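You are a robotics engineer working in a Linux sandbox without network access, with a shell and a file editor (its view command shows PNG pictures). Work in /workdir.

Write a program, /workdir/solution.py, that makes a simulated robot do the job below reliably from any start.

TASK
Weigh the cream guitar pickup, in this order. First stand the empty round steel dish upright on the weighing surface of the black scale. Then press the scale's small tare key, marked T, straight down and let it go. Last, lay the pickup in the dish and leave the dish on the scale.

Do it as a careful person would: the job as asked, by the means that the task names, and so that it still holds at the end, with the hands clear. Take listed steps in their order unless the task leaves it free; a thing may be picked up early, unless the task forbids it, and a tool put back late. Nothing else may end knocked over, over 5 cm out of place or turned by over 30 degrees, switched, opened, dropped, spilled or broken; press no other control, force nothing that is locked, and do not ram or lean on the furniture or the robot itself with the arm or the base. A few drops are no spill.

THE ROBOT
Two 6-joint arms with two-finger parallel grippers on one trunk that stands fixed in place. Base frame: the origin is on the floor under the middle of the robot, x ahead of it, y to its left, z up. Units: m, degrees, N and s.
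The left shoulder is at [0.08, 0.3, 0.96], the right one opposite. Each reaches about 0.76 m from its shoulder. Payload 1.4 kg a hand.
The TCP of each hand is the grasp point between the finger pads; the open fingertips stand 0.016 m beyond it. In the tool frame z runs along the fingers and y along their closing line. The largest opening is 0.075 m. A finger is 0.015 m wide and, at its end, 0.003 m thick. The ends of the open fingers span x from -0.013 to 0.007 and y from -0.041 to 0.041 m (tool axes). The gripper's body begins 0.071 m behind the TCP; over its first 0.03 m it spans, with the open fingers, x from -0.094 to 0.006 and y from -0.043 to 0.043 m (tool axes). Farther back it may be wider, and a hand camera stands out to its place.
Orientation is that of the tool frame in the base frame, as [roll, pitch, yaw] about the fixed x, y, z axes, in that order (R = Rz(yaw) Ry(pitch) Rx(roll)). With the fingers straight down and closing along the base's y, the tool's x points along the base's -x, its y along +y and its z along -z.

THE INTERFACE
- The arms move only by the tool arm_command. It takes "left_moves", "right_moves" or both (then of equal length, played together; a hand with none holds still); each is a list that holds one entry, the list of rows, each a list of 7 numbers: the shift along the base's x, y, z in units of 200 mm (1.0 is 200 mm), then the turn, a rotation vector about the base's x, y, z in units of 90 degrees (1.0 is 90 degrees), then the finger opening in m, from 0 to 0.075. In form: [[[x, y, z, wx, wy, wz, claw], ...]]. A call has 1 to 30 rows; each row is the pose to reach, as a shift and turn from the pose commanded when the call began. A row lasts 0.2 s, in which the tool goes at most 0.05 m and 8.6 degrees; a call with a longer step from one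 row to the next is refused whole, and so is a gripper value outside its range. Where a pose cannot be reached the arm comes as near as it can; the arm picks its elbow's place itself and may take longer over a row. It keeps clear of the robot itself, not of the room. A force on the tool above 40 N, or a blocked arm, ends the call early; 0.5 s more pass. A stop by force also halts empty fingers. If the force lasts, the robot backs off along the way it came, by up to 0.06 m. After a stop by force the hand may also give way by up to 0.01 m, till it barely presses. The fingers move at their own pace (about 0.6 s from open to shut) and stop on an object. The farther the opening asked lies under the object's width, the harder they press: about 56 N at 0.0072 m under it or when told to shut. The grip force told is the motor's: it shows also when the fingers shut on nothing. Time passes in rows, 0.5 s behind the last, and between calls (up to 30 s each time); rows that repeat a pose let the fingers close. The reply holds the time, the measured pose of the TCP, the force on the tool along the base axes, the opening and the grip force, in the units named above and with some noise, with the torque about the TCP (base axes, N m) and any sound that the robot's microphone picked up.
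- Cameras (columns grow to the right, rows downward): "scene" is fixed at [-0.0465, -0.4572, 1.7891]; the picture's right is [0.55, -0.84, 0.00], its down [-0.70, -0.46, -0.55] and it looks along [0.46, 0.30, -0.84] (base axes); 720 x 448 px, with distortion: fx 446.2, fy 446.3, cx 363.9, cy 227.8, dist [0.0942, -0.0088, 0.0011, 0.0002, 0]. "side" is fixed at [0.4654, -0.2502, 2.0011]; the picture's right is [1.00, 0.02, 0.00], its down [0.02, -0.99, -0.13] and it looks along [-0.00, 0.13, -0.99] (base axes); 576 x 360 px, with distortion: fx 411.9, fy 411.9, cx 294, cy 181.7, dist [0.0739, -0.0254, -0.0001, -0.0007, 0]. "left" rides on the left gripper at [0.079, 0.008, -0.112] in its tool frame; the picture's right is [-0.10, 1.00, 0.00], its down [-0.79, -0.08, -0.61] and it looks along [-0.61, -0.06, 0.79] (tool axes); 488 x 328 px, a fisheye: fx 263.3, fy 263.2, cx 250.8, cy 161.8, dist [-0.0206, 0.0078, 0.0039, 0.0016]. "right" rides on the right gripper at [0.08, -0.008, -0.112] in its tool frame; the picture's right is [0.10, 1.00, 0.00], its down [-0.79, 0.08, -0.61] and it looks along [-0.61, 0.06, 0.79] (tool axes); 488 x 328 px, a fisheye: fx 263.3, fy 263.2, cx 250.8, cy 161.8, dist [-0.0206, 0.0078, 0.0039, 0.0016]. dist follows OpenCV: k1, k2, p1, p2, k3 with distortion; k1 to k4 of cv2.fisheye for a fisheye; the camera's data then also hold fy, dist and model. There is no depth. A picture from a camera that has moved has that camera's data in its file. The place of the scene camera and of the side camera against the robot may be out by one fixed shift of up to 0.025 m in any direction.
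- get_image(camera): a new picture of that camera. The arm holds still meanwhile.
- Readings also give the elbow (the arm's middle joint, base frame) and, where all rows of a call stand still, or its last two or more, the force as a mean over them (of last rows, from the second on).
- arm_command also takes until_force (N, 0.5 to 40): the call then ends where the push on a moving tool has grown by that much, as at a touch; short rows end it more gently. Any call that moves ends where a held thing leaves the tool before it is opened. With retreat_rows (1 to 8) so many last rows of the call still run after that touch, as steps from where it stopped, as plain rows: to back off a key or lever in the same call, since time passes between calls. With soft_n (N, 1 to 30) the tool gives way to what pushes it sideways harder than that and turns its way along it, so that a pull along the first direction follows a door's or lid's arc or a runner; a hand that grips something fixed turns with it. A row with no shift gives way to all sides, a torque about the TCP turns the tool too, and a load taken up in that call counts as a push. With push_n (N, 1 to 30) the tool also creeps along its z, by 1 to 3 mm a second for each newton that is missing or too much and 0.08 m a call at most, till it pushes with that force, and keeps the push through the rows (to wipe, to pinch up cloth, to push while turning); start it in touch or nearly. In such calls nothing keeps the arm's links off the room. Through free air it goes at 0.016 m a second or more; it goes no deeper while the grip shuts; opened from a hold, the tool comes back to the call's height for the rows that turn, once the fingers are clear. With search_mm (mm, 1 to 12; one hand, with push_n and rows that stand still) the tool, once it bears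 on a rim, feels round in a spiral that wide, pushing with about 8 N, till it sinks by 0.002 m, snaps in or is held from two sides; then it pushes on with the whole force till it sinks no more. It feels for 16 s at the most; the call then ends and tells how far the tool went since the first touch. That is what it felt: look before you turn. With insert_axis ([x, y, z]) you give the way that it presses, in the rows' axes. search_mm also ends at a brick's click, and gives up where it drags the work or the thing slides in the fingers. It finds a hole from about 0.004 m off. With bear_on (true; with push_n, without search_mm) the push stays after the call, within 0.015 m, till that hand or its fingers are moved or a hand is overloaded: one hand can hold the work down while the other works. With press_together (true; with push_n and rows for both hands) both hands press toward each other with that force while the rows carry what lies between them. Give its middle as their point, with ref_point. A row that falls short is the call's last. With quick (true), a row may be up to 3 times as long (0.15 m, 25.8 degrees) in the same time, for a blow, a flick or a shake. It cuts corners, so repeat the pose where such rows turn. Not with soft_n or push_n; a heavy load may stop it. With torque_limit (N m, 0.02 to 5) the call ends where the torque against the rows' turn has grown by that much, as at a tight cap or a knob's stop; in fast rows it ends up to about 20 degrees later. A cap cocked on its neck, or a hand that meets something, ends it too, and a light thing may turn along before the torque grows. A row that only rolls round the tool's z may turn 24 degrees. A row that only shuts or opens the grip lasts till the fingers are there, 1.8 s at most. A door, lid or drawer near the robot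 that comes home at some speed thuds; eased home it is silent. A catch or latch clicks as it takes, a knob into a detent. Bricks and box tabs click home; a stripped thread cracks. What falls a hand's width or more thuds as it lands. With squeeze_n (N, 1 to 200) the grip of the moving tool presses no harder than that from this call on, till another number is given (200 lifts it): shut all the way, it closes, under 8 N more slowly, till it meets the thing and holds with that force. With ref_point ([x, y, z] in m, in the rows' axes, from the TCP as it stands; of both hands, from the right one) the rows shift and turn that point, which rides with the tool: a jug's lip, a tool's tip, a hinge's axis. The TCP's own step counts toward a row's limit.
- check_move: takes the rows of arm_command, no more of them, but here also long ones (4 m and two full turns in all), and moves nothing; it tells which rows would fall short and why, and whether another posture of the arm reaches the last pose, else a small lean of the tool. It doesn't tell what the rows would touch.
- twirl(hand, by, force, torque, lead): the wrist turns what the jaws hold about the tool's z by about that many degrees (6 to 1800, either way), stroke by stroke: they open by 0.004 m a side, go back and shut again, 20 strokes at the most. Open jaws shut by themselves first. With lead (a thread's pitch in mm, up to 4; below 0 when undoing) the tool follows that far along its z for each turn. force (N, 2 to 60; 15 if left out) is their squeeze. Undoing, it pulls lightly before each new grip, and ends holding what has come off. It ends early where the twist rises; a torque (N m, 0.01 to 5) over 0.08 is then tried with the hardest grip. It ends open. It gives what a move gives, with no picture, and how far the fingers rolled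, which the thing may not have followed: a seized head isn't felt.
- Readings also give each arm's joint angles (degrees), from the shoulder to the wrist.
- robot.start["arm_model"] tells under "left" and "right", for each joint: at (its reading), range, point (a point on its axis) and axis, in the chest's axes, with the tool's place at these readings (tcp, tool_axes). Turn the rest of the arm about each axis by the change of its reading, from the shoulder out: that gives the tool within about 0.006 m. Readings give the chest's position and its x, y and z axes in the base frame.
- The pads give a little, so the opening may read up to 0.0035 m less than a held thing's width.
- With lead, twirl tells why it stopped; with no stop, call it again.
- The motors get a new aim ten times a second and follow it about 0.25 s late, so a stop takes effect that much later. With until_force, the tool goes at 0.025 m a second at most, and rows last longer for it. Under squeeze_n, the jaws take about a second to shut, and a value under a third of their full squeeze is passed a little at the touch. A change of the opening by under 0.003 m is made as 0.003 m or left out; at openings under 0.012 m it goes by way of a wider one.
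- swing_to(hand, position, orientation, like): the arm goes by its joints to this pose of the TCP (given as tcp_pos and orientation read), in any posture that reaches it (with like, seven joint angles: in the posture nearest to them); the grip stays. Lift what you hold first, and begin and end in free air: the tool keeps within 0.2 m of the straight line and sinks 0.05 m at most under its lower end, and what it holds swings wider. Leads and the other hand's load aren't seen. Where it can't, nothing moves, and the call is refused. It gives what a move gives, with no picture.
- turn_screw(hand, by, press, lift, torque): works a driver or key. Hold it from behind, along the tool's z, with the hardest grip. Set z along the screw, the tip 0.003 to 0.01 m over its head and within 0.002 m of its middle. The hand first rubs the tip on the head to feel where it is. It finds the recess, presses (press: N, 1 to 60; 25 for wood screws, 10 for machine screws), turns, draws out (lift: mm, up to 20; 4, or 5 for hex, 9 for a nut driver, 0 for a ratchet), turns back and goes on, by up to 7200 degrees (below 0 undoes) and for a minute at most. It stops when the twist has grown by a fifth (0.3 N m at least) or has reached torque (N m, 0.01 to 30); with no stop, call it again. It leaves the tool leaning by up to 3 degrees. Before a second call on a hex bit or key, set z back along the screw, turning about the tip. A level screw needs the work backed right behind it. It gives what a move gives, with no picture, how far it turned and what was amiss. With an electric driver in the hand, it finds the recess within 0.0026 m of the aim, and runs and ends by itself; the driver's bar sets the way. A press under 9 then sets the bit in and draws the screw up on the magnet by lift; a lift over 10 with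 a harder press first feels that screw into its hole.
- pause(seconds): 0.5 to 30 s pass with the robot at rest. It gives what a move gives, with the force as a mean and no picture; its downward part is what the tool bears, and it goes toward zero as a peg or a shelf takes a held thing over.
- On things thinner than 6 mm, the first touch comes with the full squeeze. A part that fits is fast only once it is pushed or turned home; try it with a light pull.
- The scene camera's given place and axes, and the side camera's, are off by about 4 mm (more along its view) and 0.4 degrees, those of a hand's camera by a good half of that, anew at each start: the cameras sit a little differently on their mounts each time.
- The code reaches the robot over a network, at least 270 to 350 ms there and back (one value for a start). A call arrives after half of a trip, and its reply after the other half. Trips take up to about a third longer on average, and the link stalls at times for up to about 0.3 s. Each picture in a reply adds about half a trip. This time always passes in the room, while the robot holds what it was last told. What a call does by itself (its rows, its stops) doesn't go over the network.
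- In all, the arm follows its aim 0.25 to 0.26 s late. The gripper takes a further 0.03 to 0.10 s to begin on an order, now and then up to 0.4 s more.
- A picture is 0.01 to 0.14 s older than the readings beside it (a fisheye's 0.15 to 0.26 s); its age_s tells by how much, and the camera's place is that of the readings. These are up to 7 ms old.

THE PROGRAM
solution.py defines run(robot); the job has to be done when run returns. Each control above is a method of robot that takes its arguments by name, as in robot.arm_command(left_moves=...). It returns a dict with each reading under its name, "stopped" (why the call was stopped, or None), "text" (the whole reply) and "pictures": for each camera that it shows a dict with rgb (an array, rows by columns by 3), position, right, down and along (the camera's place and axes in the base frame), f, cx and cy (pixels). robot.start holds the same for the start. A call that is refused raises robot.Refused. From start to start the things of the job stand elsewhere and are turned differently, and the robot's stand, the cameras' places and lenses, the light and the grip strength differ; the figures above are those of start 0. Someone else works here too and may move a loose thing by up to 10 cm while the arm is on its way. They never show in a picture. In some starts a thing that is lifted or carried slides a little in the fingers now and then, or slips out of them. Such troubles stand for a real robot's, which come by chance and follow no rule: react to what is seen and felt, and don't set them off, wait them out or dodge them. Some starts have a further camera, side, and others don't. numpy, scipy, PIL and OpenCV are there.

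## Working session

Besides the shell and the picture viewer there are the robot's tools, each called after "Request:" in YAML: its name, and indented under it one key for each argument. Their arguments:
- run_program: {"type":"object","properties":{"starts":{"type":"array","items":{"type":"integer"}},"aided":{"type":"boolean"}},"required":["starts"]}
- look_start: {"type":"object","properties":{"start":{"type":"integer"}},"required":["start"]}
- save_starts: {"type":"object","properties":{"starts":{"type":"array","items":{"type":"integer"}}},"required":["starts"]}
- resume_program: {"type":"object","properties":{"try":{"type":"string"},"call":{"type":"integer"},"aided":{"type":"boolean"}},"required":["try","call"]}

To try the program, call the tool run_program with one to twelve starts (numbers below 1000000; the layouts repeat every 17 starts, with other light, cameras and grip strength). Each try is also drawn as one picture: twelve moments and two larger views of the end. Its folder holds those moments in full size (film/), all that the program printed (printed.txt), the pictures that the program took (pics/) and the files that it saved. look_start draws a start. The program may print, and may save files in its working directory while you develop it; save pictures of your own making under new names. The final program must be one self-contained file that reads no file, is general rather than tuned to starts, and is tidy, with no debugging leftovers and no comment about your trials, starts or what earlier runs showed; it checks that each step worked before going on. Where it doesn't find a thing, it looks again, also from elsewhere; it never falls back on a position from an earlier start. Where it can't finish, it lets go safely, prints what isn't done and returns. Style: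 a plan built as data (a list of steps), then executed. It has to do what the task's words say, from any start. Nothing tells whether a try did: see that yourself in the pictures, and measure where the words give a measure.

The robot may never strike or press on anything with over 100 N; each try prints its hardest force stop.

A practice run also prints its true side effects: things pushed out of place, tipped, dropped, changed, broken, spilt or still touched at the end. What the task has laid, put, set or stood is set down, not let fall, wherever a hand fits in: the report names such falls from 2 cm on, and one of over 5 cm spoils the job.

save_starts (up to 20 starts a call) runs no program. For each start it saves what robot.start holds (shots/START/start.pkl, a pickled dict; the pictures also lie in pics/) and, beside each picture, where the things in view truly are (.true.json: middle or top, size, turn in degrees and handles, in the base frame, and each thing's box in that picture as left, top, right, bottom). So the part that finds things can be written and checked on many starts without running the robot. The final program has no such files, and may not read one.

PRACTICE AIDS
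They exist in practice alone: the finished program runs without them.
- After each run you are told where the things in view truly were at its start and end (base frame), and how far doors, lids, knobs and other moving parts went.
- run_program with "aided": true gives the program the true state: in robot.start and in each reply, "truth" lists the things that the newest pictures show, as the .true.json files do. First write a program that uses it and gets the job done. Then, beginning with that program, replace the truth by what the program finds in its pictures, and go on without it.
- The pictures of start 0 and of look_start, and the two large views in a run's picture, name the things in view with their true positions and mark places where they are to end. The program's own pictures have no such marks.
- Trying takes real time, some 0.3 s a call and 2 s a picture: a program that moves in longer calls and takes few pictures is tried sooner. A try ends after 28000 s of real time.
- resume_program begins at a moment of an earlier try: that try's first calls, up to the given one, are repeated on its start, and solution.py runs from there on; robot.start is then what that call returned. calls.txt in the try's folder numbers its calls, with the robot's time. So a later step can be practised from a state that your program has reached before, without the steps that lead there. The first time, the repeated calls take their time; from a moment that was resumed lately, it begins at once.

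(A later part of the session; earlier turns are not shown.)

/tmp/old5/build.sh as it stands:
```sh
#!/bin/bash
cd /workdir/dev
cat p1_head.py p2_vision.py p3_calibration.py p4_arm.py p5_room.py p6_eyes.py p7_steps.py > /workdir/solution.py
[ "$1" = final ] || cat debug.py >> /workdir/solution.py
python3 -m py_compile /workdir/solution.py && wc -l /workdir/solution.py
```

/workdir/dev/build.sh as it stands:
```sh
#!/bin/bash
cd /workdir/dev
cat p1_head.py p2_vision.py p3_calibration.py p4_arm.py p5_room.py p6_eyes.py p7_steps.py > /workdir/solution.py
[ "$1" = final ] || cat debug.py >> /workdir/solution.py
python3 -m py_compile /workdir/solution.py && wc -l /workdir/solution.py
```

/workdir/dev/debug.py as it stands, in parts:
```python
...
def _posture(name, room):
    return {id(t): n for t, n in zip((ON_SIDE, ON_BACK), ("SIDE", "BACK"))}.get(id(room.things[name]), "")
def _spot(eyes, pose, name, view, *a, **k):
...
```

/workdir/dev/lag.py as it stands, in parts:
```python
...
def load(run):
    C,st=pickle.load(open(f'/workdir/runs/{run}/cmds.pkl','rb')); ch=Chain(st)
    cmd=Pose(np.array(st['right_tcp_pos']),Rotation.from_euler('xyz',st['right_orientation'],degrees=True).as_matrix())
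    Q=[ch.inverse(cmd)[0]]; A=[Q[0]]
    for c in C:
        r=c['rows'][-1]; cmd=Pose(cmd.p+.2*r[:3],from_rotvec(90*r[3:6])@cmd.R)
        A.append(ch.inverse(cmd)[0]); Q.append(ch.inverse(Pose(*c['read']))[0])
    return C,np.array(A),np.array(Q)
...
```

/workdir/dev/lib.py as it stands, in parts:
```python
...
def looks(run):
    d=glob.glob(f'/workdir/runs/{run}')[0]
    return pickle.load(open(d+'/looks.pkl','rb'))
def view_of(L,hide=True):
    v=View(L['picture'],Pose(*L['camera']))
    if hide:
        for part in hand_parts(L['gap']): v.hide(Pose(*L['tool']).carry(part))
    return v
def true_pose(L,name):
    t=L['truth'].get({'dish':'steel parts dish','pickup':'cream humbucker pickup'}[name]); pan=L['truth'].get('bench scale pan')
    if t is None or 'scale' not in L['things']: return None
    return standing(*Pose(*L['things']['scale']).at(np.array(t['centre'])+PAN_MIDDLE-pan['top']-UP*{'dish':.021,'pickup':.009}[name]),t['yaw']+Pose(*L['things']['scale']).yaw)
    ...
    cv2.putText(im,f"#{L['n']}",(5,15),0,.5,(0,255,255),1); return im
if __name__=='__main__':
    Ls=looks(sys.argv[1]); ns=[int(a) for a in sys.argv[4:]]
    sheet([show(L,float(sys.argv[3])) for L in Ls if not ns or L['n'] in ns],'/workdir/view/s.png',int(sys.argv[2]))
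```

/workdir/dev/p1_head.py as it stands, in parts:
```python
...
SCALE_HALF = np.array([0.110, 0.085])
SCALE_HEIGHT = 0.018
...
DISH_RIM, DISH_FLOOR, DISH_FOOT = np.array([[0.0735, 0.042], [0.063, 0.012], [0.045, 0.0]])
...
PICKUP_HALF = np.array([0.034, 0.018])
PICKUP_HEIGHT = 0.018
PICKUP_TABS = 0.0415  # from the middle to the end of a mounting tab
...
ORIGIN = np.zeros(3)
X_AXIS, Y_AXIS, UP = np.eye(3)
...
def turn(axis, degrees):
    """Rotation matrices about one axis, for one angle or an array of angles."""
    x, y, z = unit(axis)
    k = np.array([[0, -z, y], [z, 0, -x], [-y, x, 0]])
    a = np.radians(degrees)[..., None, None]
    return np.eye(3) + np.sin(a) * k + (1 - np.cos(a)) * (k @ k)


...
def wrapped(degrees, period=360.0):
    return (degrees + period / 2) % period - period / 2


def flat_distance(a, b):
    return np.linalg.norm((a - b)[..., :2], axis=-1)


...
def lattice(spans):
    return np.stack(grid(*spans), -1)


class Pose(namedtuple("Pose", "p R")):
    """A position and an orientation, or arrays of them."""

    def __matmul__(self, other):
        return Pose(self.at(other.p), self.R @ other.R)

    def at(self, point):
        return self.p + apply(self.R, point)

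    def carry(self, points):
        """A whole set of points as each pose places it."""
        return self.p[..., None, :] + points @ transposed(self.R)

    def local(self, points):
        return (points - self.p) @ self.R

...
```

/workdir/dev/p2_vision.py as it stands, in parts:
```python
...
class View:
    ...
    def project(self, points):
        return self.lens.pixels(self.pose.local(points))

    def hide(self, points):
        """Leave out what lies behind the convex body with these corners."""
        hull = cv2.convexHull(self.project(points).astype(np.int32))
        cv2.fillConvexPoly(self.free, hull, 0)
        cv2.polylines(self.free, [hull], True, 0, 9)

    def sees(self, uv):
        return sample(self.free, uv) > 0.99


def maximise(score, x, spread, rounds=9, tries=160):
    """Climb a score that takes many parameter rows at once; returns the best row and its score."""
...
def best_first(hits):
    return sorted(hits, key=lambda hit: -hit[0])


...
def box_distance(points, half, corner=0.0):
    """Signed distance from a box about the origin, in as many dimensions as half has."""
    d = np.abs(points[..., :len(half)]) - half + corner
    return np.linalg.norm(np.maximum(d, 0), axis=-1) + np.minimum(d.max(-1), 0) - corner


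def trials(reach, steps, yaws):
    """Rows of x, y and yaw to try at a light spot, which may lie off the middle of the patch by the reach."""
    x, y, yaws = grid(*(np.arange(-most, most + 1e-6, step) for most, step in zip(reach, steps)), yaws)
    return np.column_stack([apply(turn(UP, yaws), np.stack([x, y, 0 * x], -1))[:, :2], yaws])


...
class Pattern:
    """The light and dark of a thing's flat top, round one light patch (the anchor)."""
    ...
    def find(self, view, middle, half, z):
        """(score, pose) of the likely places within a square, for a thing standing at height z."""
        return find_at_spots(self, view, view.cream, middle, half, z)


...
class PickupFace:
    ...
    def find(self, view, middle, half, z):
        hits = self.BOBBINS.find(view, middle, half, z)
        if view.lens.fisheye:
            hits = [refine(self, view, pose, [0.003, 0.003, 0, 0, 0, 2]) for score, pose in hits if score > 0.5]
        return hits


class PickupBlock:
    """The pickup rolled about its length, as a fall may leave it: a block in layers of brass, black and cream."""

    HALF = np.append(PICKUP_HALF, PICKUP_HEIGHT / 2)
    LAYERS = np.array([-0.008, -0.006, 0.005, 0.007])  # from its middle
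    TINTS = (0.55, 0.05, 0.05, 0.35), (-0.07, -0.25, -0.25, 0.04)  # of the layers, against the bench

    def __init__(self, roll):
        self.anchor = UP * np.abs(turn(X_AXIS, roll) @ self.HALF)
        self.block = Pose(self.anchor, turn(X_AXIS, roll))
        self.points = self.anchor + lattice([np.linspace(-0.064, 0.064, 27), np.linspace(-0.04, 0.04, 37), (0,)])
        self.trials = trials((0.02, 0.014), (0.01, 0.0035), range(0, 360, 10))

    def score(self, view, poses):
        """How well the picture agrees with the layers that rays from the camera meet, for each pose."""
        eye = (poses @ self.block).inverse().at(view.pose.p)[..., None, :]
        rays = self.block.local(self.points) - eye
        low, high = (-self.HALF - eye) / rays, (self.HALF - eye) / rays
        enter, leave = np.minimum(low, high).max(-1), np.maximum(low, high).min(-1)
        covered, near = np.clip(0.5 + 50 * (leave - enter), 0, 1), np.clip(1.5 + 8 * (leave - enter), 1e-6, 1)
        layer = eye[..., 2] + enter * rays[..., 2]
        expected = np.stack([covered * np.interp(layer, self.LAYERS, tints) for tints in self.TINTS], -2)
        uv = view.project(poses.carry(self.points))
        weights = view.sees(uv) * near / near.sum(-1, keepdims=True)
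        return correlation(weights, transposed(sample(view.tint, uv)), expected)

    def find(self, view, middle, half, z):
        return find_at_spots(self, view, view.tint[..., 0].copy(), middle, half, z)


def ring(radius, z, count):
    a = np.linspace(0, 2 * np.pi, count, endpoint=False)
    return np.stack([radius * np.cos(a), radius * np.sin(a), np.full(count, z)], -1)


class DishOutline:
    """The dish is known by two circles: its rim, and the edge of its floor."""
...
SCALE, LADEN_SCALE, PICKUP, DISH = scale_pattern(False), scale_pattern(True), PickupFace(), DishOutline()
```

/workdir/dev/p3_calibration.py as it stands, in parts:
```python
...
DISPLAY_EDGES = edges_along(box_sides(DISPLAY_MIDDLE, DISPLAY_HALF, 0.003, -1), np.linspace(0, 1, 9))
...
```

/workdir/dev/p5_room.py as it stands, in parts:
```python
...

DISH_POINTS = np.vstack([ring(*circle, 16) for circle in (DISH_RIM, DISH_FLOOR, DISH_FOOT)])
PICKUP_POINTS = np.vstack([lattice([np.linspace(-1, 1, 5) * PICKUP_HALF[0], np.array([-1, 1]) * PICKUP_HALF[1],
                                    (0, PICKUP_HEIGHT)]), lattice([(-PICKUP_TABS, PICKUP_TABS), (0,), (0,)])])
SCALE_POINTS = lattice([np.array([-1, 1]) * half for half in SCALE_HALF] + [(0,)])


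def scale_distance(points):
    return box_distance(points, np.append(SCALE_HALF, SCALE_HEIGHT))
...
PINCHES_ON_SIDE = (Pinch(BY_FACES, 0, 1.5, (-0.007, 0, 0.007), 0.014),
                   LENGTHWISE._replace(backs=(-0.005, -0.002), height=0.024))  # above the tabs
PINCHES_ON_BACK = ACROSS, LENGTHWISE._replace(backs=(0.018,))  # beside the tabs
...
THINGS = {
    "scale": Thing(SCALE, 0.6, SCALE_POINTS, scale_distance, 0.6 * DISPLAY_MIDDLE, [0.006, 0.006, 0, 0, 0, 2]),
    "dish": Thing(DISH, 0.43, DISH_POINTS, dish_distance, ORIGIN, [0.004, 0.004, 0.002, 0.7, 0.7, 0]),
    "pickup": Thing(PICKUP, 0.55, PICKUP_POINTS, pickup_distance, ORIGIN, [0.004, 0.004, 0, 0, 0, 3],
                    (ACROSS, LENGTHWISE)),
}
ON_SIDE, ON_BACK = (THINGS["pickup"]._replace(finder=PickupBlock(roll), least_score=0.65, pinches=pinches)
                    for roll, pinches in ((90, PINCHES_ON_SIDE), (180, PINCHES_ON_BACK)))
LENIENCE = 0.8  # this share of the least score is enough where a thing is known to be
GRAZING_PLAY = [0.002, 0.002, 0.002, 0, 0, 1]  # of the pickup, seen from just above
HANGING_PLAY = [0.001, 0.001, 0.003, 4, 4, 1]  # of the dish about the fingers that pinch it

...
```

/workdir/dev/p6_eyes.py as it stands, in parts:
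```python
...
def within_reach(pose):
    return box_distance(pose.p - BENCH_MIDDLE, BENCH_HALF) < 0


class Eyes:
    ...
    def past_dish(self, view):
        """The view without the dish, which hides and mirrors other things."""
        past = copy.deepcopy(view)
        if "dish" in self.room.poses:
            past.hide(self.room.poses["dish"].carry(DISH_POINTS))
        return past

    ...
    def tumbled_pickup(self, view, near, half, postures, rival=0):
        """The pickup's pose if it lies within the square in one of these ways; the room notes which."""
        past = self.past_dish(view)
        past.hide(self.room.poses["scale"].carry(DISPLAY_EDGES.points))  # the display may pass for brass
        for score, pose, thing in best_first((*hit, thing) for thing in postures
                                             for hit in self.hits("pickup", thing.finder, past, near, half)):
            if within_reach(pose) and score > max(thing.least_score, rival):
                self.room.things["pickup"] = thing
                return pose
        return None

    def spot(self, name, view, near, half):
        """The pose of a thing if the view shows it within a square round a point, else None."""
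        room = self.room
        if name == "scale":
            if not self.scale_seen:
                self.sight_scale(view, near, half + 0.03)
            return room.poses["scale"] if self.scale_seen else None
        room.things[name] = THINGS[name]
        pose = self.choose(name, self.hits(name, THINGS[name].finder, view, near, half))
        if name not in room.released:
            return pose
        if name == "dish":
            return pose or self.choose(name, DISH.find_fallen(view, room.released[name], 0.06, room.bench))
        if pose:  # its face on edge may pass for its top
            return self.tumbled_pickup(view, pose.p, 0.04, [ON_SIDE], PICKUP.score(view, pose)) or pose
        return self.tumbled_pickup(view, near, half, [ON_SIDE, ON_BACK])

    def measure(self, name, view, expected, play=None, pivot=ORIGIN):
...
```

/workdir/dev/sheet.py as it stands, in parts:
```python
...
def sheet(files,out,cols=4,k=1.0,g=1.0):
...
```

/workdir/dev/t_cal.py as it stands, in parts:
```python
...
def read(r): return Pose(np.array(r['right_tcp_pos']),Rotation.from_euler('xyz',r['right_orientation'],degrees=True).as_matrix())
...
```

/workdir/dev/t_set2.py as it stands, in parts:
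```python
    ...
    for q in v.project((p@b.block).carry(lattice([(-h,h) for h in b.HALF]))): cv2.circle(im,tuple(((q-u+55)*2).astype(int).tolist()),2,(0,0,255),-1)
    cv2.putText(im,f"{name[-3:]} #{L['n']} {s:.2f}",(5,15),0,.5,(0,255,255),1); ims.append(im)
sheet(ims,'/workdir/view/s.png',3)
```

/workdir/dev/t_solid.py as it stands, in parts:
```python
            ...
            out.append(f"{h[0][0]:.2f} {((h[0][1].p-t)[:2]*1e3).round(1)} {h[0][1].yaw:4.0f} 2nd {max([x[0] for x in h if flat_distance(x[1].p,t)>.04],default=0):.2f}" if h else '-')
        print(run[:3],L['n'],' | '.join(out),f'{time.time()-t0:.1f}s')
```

```bash
cd /workdir/dev; cat > t_lean.py <<'EOF'
from lib import *
def find_leaning(view, middle, half, z):
    def poses(rows):
        R = turn(UP, rows[..., 2]) @ turn(Y_AXIS, rows[..., 3]) @ turn(X_AXIS, rows[..., 4])
        lift = -Pose(ORIGIN, R).carry(PICKUP_POINTS)[..., 2].min(-1)
        top = np.stack([rows[..., 0], rows[..., 1], z + lift + R[..., 2, 2] * PICKUP_HEIGHT], -1)
        return Pose(top - R[..., 2] * PICKUP_HEIGHT, R)
    out=[]
    for s, pose in best_first(PICKUP.BOBBINS.find(view, middle, half, z + SCALE_HEIGHT / 2))[:2]:
      for pitch, roll in ((15,0),(-15,0),(0,22),(0,-22)):
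        row, score = maximise(lambda rows: PICKUP.score(view, poses(rows)), [*pose.p[:2], pose.yaw, pitch, roll], [.003,.003,4,4,5], 14, 200)
        out.append((score, poses(row), s))
    return out
Ls=looks('034_start186')
ims=[]
for L in Ls:
    t=L['truth'].get('cream humbucker pickup')
    if not t or t.get('tilt')!=17: continue
    v=view_of(L); tp=true_pose(L,'pickup'); bench=L['things']['scale'][0][2]
    uv=v.project(tp.p[None]+UP*.01)
    if not v.sees(uv[None]).all(): continue
    t0=time.time(); hs=best_first(find_leaning(v,tp.p,0.06,bench))
    if not hs: print(L['n'],None); continue
    s,p,s0=hs[0]
    print(L['n'],f'{s:.2f} bob {s0:.2f} tilt {p.tilt:.0f} yaw {wrapped(p.yaw-tp.yaw,180):.0f}',(p.at(UP*.009)-tp.p-UP*.009)*1e3,p.R[:,2],f'{time.time()-t0:.1f}s')
    u=uv[0].astype(int); im=cv2.copyMakeBorder(L['picture']['rgb'][...,::-1],60,60,60,60,0)[u[1]:u[1]+120,u[0]:u[0]+120]
    im=cv2.resize(im,None,fx=2.5,fy=2.5,interpolation=cv2.INTER_CUBIC)
    for w in v.project(p.carry(PICKUP_POINTS)): cv2.circle(im,tuple((((w-u)+60.5)*2.5).astype(int).tolist()),1,(0,255,0),-1)
    cv2.putText(im,f"#{L['n']} {s:.2f}",(5,15),0,.5,(0,255,255),1); ims.append(im)
sheet(ims[:15],'/workdir/view/s.png',5)
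EOF
python3 t_lean.py
```

```text
74 0.77 bob 0.59 tilt 18 yaw 1 [ 0.35 -0.98  0.41] [-0.02 -0.31  0.95] 1.3s
79 0.90 bob 0.60 tilt 18 yaw 0 [-2.89  0.69  0.55] [-0.03 -0.32  0.95] 1.1s
83 0.86 bob 0.64 tilt 18 yaw 3 [-0.07 -0.35  0.25] [-0.   -0.31  0.95] 0.6s
89 0.50 bob 0.60 tilt 22 yaw -74 [-7.1  20.93  2.  ] [-0.06  0.37  0.93] 1.2s
91 0.88 bob 0.63 tilt 18 yaw -0 [-1.5  -0.03  0.03] [-0.04 -0.3   0.95] 1.2s
93 0.50 bob 0.48 tilt 38 yaw 50 [-83.65   5.98  12.39] [ 0.58 -0.22  0.78] 1.3s
95 0.89 bob 0.57 tilt 19 yaw 1 [-0.81 -1.21  0.79] [-0.04 -0.32  0.95] 1.1s
97 0.49 bob 0.59 tilt 11 yaw -75 [ 7.84 20.53 -5.77] [ 0.1  -0.17  0.98] 1.2s
102 0.87 bob 0.62 tilt 18 yaw 1 [ 0.68 -0.17  0.35] [-0.03 -0.31  0.95] 1.2s
106 0.53 bob 0.57 tilt 1 yaw -59 [ 26.41  -2.48 -10.23] [ 0.   -0.02  1.  ] 1.1s
108 0.50 bob 0.56 tilt 19 yaw -65 [-10.88  11.77   0.72] [-0.03  0.32  0.95] 1.1s
114 0.49 bob 0.60 tilt 12 yaw 85 [10.14 19.48 -6.  ] [ 0.13 -0.17  0.98] 1.0s
116 0.56 bob 0.59 tilt 12 yaw -35 [ 7.6  -6.4  -3.72] [-0.14  0.15  0.98] 0.9s
118 0.53 bob 0.70 tilt 14 yaw 65 [  8.53 -10.26  -3.6 ] [0.07 0.23 0.97] 1.1s
120 0.49 bob 0.59 tilt 14 yaw 89 [ 3.43 19.87 -5.11] [ 0.17 -0.16  0.97] 1.2s
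125 0.90 bob 0.59 tilt 18 yaw -0 [-1.76 -0.3   0.38] [-0.04 -0.31  0.95] 1.1s
127 0.53 bob 0.56 tilt 51 yaw -69 [-0.24 -5.36  9.09] [-0.48  0.6   0.64] 1.1s
135 0.49 bob 0.60 tilt 21 yaw -74 [-4.28 19.12  1.45] [-0.03  0.35  0.94] 1.2s
137 0.88 bob 0.62 tilt 17 yaw -1 [ 0.49 -0.46 -0.35] [-0.04 -0.29  0.96] 1.0s
139 0.46 bob 0.56 tilt 6 yaw 81 [13.15  9.76 -7.92] [ 0.08 -0.07  0.99] 1.1s
141 0.68 bob 0.62 tilt 17 yaw -5 [-2.71 -2.46  0.56] [ 0.11 -0.27  0.96] 1.0s
143 0.54 bob 0.61 tilt 19 yaw -81 [12.6  27.61  1.2 ] [0.29 0.14 0.95] 1.1s
147 0.83 bob 0.58 tilt 16 yaw -0 [ 2.87  0.29 -0.76] [-0.02 -0.28  0.96] 1.1s
152 0.85 bob 0.60 tilt 18 yaw 1 [ 0.42 -0.24  0.49] [-0.03 -0.31  0.95] 1.0s
158 0.51 bob 0.56 tilt 21 yaw -64 [-12.43   5.53   1.92] [-0.08  0.35  0.93] 1.2s
164 0.48 bob 0.60 tilt 14 yaw -73 [ 5.49 20.74 -4.52] [ 0.14 -0.21  0.97] 1.2s
166 0.61 bob 0.60 tilt 12 yaw -35 [ 7.01 -7.   -3.41] [-0.14  0.15  0.98] 1.2s
168 0.52 bob 0.68 tilt 11 yaw 65 [  9.85 -11.07  -4.67] [0.08 0.18 0.98] 1.1s
170 0.49 bob 0.59 tilt 15 yaw -90 [ 2.62 19.31 -4.23] [ 0.2  -0.16  0.97] 1.2s
175 0.68 bob 0.61 tilt 9 yaw -30 [12.73  2.8  -8.4 ] [-0.15 -0.01  0.99] 1.1s
177 0.51 bob 0.57 tilt 2 yaw -56 [25.33 -1.97 -9.76] [ 0.01 -0.03  1.  ] 1.0s
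185 0.84 bob 0.58 tilt 15 yaw -6 [ 1.07 -1.15 -2.04] [-0.08 -0.24  0.97] 1.1s
187 0.88 bob 0.62 tilt 18 yaw 0 [-0.27 -0.92  0.17] [-0.04 -0.31  0.95] 1.1s
189 0.47 bob 0.56 tilt 6 yaw 82 [12.48 10.12 -8.14] [ 0.07 -0.07  0.99] 1.1s
191 0.77 bob 0.59 tilt 10 yaw -29 [13.88  1.22 -8.1 ] [-0.17 -0.01  0.99] 1.1s
193 0.85 bob 0.59 tilt 17 yaw 0 [ 2.33  0.3  -0.36] [-0.02 -0.29  0.96] 1.1s
198 0.85 bob 0.61 tilt 18 yaw 0 [ 1.33  0.02 -0.09] [-0.04 -0.3   0.95] 1.5s
204 0.51 bob 0.56 tilt 21 yaw -64 [-9.69  8.29  1.61] [-0.08  0.34  0.94] 1.1s
210 0.85 bob 0.59 tilt 16 yaw 0 [ 2.11  0.11 -0.58] [-0.01 -0.28  0.96] 1.2s
212 0.63 bob 0.59 tilt 12 yaw -34 [ 7.2 -6.9 -3.5] [-0.16  0.14  0.98] 1.1s
214 0.54 bob 0.69 tilt 7 yaw 78 [ 22.67 -11.72  -7.5 ] [0.   0.12 0.99] 1.2s
216 0.79 bob 0.57 tilt 17 yaw -2 [ 1.83 -1.28 -0.55] [-0.05 -0.28  0.96] 1.1s
221 0.90 bob 0.60 tilt 19 yaw -0 [-2.01  0.33  0.66] [-0.04 -0.32  0.95] 1.3s
```

```bash
cd /workdir/dev; cat > t_lean2.py <<'EOF'
from lib import *
def propped(rows, z):
    R = turn(UP, rows[..., 2]) @ turn(Y_AXIS, rows[..., 3]) @ turn(X_AXIS, rows[..., 4])
    lift = -Pose(ORIGIN, R).carry(PICKUP_POINTS)[..., 2].min(-1)
    return Pose(np.stack([rows[..., 0], rows[..., 1], z + lift], -1), R)
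B=PICKUP.BOBBINS
LEANS=[np.array([0,0,0,*a],float) for a in ((17,0),(0,32))]
PATS=[]
for a in LEANS:
    lean=propped(a,0.)
    PATS.append(Pattern(lean.carry(B.points),B.shades,B.weights,lean.at(B.anchor),trials((0.021, 0.007), (0.007, 0.007), range(0, 360, 12))))
def find_leaning(view, middle, half, z):
    out=[]
    starts=best_first((s,a+[*pose.p[:2],pose.yaw,0,0]) for a,P in zip(LEANS,PATS) for s,pose in P.find(view,middle,half,z))
    for s,row in starts[:3]:
        row, score = maximise(lambda rows: PICKUP.score(view, propped(rows,z)), row, [.003,.003,4,5,5], 14, 200)
        out.append((score, propped(row,z), s))
    return out
if __name__=='__main__':
  Ls=looks('034_start186')
  ims=[]
  for L in Ls:
    t=L['truth'].get('cream humbucker pickup')
    if not t or t.get('tilt')!=17: continue
    v=view_of(L); tp=true_pose(L,'pickup'); bench=L['things']['scale'][0][2]
    uv=v.project(tp.p[None]+UP*.01)
    if not v.sees(uv[None]).all(): continue
    t0=time.time(); hs=best_first(find_leaning(v,tp.p,0.06,bench))
    if not hs: print(L['n'],None); continue
    s,p,s0=hs[0]
    print(L['n'],f'{s:.2f} bob {s0:.2f} tilt {p.tilt:.0f} yaw {wrapped(p.yaw-tp.yaw,180):.0f}',(p.at(UP*.009)-tp.p-UP*.009)*1e3,f'{time.time()-t0:.1f}s')
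    u=uv[0].astype(int); im=cv2.copyMakeBorder(L['picture']['rgb'][...,::-1],60,60,60,60,0)[u[1]:u[1]+120,u[0]:u[0]+120]
    im=cv2.resize(im,None,fx=2.5,fy=2.5,interpolation=cv2.INTER_CUBIC)
    for w in v.project(p.carry(PICKUP_POINTS)): cv2.circle(im,tuple((((w-u)+60.5)*2.5).astype(int).tolist()),1,(0,255,0),-1)
    cv2.putText(im,f"#{L['n']} {s:.2f}",(5,15),0,.5,(0,255,255),1); ims.append(im)
  sheet(ims[:15],'/workdir/view/s.png',5)
EOF
python3 t_lean2.py | head -24
```

```text
74 0.77 bob 0.62 tilt 18 yaw 1 [ 0.44 -0.97  0.33] 0.7s
79 0.90 bob 0.60 tilt 18 yaw 0 [-2.83  0.7   0.54] 0.8s
83 0.86 bob 0.69 tilt 18 yaw 3 [-0.28 -0.33  0.38] 0.5s
89 0.85 bob 0.61 tilt 15 yaw -3 [-3.66  1.18 -1.37] 0.7s
91 0.88 bob 0.60 tilt 18 yaw -0 [-1.57 -0.06  0.13] 0.7s
93 0.78 bob 0.60 tilt 16 yaw 1 [ 1.24 -0.73 -0.54] 0.7s
95 0.89 bob 0.59 tilt 19 yaw 0 [-0.7  -1.27  0.69] 0.7s
97 0.81 bob 0.59 tilt 16 yaw 0 [ 2.62  0.07 -0.67] 0.8s
102 0.87 bob 0.67 tilt 18 yaw 1 [ 0.72 -0.11  0.31] 0.7s
106 0.51 bob 0.54 tilt 10 yaw -35 [13.64 -2.71 -4.26] 0.7s
108 0.81 bob 0.61 tilt 15 yaw -2 [-6.06 -9.04 -1.29] 0.7s
114 0.76 bob 0.58 tilt 17 yaw 1 [ 1.43 -0.18 -0.1 ] 0.8s
116 0.65 bob 0.61 tilt 17 yaw 1 [ 0.7  -0.15 -0.58] 0.7s
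118 0.53 bob 0.68 tilt 24 yaw 83 [19.3  -3.54  3.12] 0.8s
120 0.70 bob 0.61 tilt 17 yaw -3 [ 1.17 -1.28 -0.37] 0.8s
125 0.75 bob 0.56 tilt 26 yaw -62 [-7.94 -6.27  5.04] 0.7s
127 0.49 bob 0.53 tilt 10 yaw -35 [14.25 -2.35 -3.95] 0.7s
135 0.86 bob 0.60 tilt 17 yaw -0 [-3.23 -2.92 -0.49] 0.7s
137 0.88 bob 0.61 tilt 17 yaw -1 [ 0.69 -0.35 -0.44] 0.8s
139 0.63 bob 0.60 tilt 44 yaw -3 [3.05 6.5  6.56] 0.6s
141 0.92 bob 0.62 tilt 18 yaw -1 [-0.68 -2.5   0.18] 0.9s
143 0.54 bob 0.63 tilt 19 yaw -81 [12.64 27.59  1.19] 0.8s
147 0.83 bob 0.61 tilt 16 yaw -1 [ 2.93  0.33 -0.77] 0.8s
152 0.85 bob 0.68 tilt 19 yaw 1 [ 0.38 -0.21  0.55] 0.7s
```

View /workdir/view/s.png

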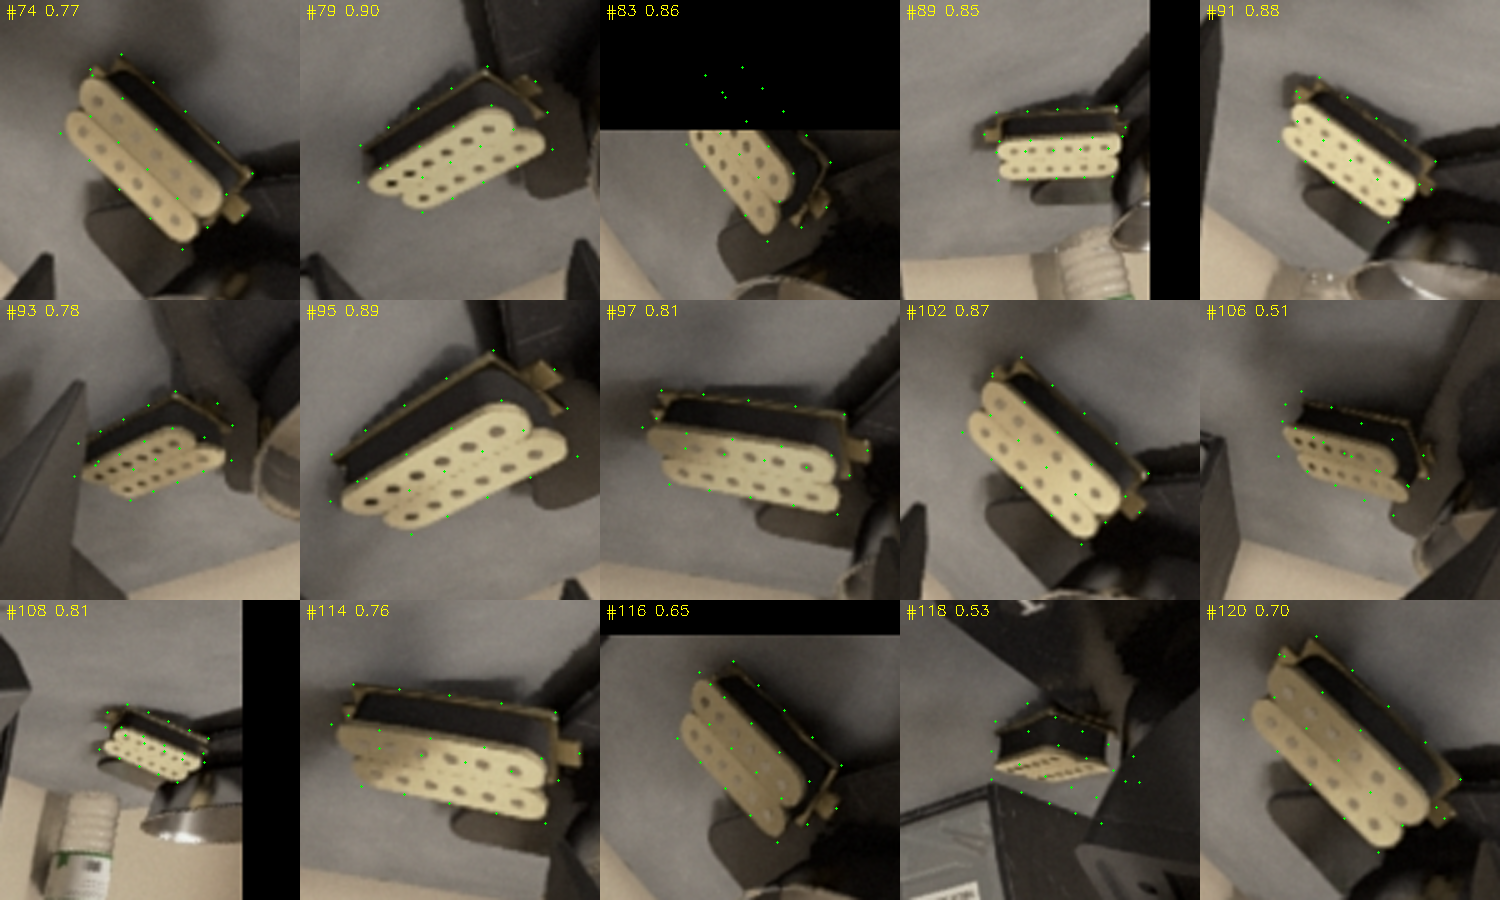

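```bash
cd /workdir/dev; mkdir -p old8; cp p*.py old8/; cat ed.py; python3 - <<'EOF'
import re
def sub(f,a,b):
    s=open(f).read(); assert s.count(a)==1,(f,a,s.count(a)); open(f,'w').write(s.replace(a,b))
ring='''def ring(radius, z, count):
    a = np.linspace(0, 2 * np.pi, count, endpoint=False)
    return np.stack([radius * np.cos(a), radius * np.sin(a), np.full(count, z)], -1)


'''
sub('p2_vision.py',ring,'')
pts='''DISH_POINTS = np.vstack([ring(*circle, 16) for circle in (DISH_RIM, DISH_FLOOR, DISH_FOOT)])
PICKUP_POINTS = np.vstack([lattice([np.linspace(-1, 1, 5) * PICKUP_HALF[0], np.array([-1, 1]) * PICKUP_HALF[1],
                                    (0, PICKUP_HEIGHT)]), lattice([(-PICKUP_TABS, PICKUP_TABS), (0,), (0,)])])
SCALE_POINTS = lattice([np.array([-1, 1]) * half for half in SCALE_HALF] + [(0,)])


'''
sub('p5_room.py',pts,'')
sub('p1_head.py','class Pose(namedtuple',ring+pts+'class Pose(namedtuple')
sub('p2_vision.py','class PickupBlock:','''class PickupProp(PickupFace):
    """The pickup face up, but with one end or one side propped on what it fell onto."""

    LEANS = (17, 0), (0, 32)  # the pitch and roll that the search begins with
    TRIALS = trials((0.021, 0.007), (0.007, 0.007), range(0, 360, 12))

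    @staticmethod
    def poses(rows, z):
        """Poses for rows of x, y, yaw, pitch and roll, with the lowest corner at height z."""
        x, y, yaw, pitch, roll = np.moveaxis(rows, -1, 0)
        R = turn(UP, yaw) @ turn(Y_AXIS, pitch) @ turn(X_AXIS, roll)
        return Pose(np.stack([x, y, z - (R[..., 2, :] @ PICKUP_POINTS.T).min(-1)], -1), R)

    def find(self, view, middle, half, z):
        flat, starts = self.BOBBINS, []
        for lean in self.LEANS:
            leant = self.poses(np.array([0, 0, 0, *lean]), 0)
            pattern = Pattern(leant.carry(flat.points), flat.shades, flat.weights, leant.at(flat.anchor), self.TRIALS)
            starts += [(score, [*pose.p[:2], pose.yaw, *lean]) for score, pose in pattern.find(view, middle, half, z)]
        fits = [maximise(lambda rows: self.score(view, self.poses(rows, z)), start, [0.003, 0.003, 4, 5, 5], 14, 200)
                for _, start in best_first(starts)[:3]]
        return [(0.9 * score, self.poses(row, z)) for row, score in fits]  # with more freedom, more things match


class PickupBlock:''')
sub('p5_room.py','''                    for roll, pinches in ((90, PINCHES_ON_SIDE), (180, PINCHES_ON_BACK)))
''','''                    for roll, pinches in ((90, PINCHES_ON_SIDE), (180, PINCHES_ON_BACK)))
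PROPPED = THINGS["pickup"]._replace(finder=PickupProp(), least_score=0.65)
STRAY = 0.2  # how far a thing may get from where it left the fingers
''')
sub('p6_eyes.py','''        past = self.past_dish(view)
        past.hide(self.room.poses["scale"].carry(DISPLAY_EDGES.points))  # the display may pass for brass
''','''        room, past = self.room, self.past_dish(view)
        past.hide(room.poses["scale"].carry(DISPLAY_EDGES.points))  # the display may pass for brass
''')
sub('p6_eyes.py','''            if within_reach(pose) and score > max(thing.least_score, rival):
                self.room.things["pickup"] = thing
''','''            plausible = within_reach(pose) and flat_distance(pose.p, room.released["pickup"]) < STRAY
            if plausible and score > max(thing.least_score, rival):
                room.things["pickup"] = thing
''')
sub('p6_eyes.py','''        if pose:  # its face on edge may pass for its top
            return self.tumbled_pickup(view, pose.p, 0.04, [ON_SIDE], PICKUP.score(view, pose)) or pose
        return self.tumbled_pickup(view, near, half, [ON_SIDE, ON_BACK])
''','''        if pose:  # its face on edge or aslant may pass for a level top
            return self.tumbled_pickup(view, pose.p, 0.04, [ON_SIDE, PROPPED], PICKUP.score(view, pose)) or pose
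        return self.tumbled_pickup(view, near, half, [ON_SIDE, ON_BACK, PROPPED])
''')
sub('debug.py','zip((ON_SIDE, ON_BACK), ("SIDE", "BACK"))','zip((ON_SIDE, ON_BACK, PROPPED), ("SIDE", "BACK", "PROP"))')
EOF
awk 'length>120' p*.py; ./build.sh; ls /workdir/runs | sed 's/_start.*//' | uniq -c
```

```text
def sub(f,*pairs):
    s=open(f).read()
    for a,b in pairs:
        assert s.count(a)==1,(f,a,s.count(a))
        s=s.replace(a,b)
    open(f,'w').write(s)
def cut(f,a,b,new):
    s=open(f).read(); i=s.index(a); j=s.index(b,i) if b else len(s)
    open(f,'w').write(s[:i]+new+s[j:])
1631 /workdir/solution.py
      1 002
      4 003
      1 006
      3 007
      1 008
      1 009
      4 010
      3 011
      3 012
      3 013
      8 014
     12 015
     12 016
      5 017
      4 018
      4 019
     12 020
      5 021
      6 022
     12 023
      6 024
      8 025
      4 026
      4 027
      1 028
      3 029
     12 030
      1 031
      4 032
      8 033
      4 034
```

```bash
cd /workdir/dev; cat > t_lean3.py <<'EOF'
from lib import *
import collections
rows=collections.defaultdict(list)
for d in sorted(glob.glob('/workdir/runs/0[23][0-9]_*'))[-75:]:
    if not os.path.exists(d+'/looks.pkl'): continue
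    try: Ls=pickle.load(open(d+'/looks.pkl','rb'))
    except Exception: continue
    n=0
    for L in Ls[8:]:
        t=L['truth'].get('cream humbucker pickup')
        if not t or 'scale' not in L['things'] or L['gap']<0.07: continue
        tp=true_pose(L,'pickup')
        if tp is None: continue
        v=view_of(L); sc=Pose(*L['things']['scale']); bench=sc.p[2]
        if tp.p[2]>bench+0.03: continue
        if 'dish' in L['things']: v.hide(Pose(*L['things']['dish']).carry(DISH_POINTS))
        uv=v.project(tp.p[None]+UP*.01)
        if not v.sees(uv[None]).all() or np.linalg.norm(v.pose.p-tp.p)>0.3: continue
        z=bench+SCALE_HEIGHT*(box_distance(sc.local(tp.p),SCALE_HALF)<0)
        b=lambda f:max(f.find(v,tp.p,0.04,z),key=lambda h:h[0],default=(0,tp))
        s,p=b(PROPPED.finder); f,_=b(PICKUP)
        tilt=t.get('tilt') or 0
        extra=(b(ON_SIDE.finder)[0],b(ON_BACK.finder)[0])
        print(os.path.basename(d),L['n'],'tilt',tilt,f'prop {s:.2f} ({p.tilt:.0f}) flat {f:.2f} side {extra[0]:.2f} back {extra[1]:.2f}',flush=True)
        n+=1
        if n>=4: break
EOF
timeout 550 python3 t_lean3.py | sort -k4,4n | awk '{print}' > /tmp/lean3.txt; wc -l /tmp/lean3.txt; awk '$4>3' /tmp/lean3.txt; echo; awk '$4<=3 && $6>$9 && $6>0.6' /tmp/lean3.txt
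```

```text
137 /tmp/lean3.txt
034_start186 74 tilt 17 prop 0.69 (18) flat 0.44 side 0.51 back 0.64
025_start159 84 tilt 91 prop 0.31 (22) flat 0.00 side 0.76 back 0.54
027_start171 91 tilt 91 prop 0.38 (37) flat 0.00 side 0.79 back 0.56
027_start176 83 tilt 91 prop 0.28 (14) flat 0.00 side 0.73 back 0.52
024_start154 80 tilt 180 prop 0.41 (9) flat 0.45 side 0.60 back 0.90
024_start156 81 tilt 180 prop 0.39 (22) flat 0.38 side 0.57 back 0.90
029_start176 76 tilt 180 prop 0.38 (23) flat 0.00 side 0.63 back 0.83
034_start185 109 tilt 180 prop 0.47 (10) flat 0.39 side 0.53 back 0.76
034_start185 91 tilt 180 prop 0.35 (28) flat 0.00 side 0.72 back 0.87
```

```bash
cd /workdir/dev; ./build.sh; cat hook_slip.py >> ../solution.py; echo '_N, _RANGE = 3, (0.085, 0.125)' >> ../solution.py; python3 -m py_compile ../solution.py
```

```text
1631 /workdir/solution.py
```

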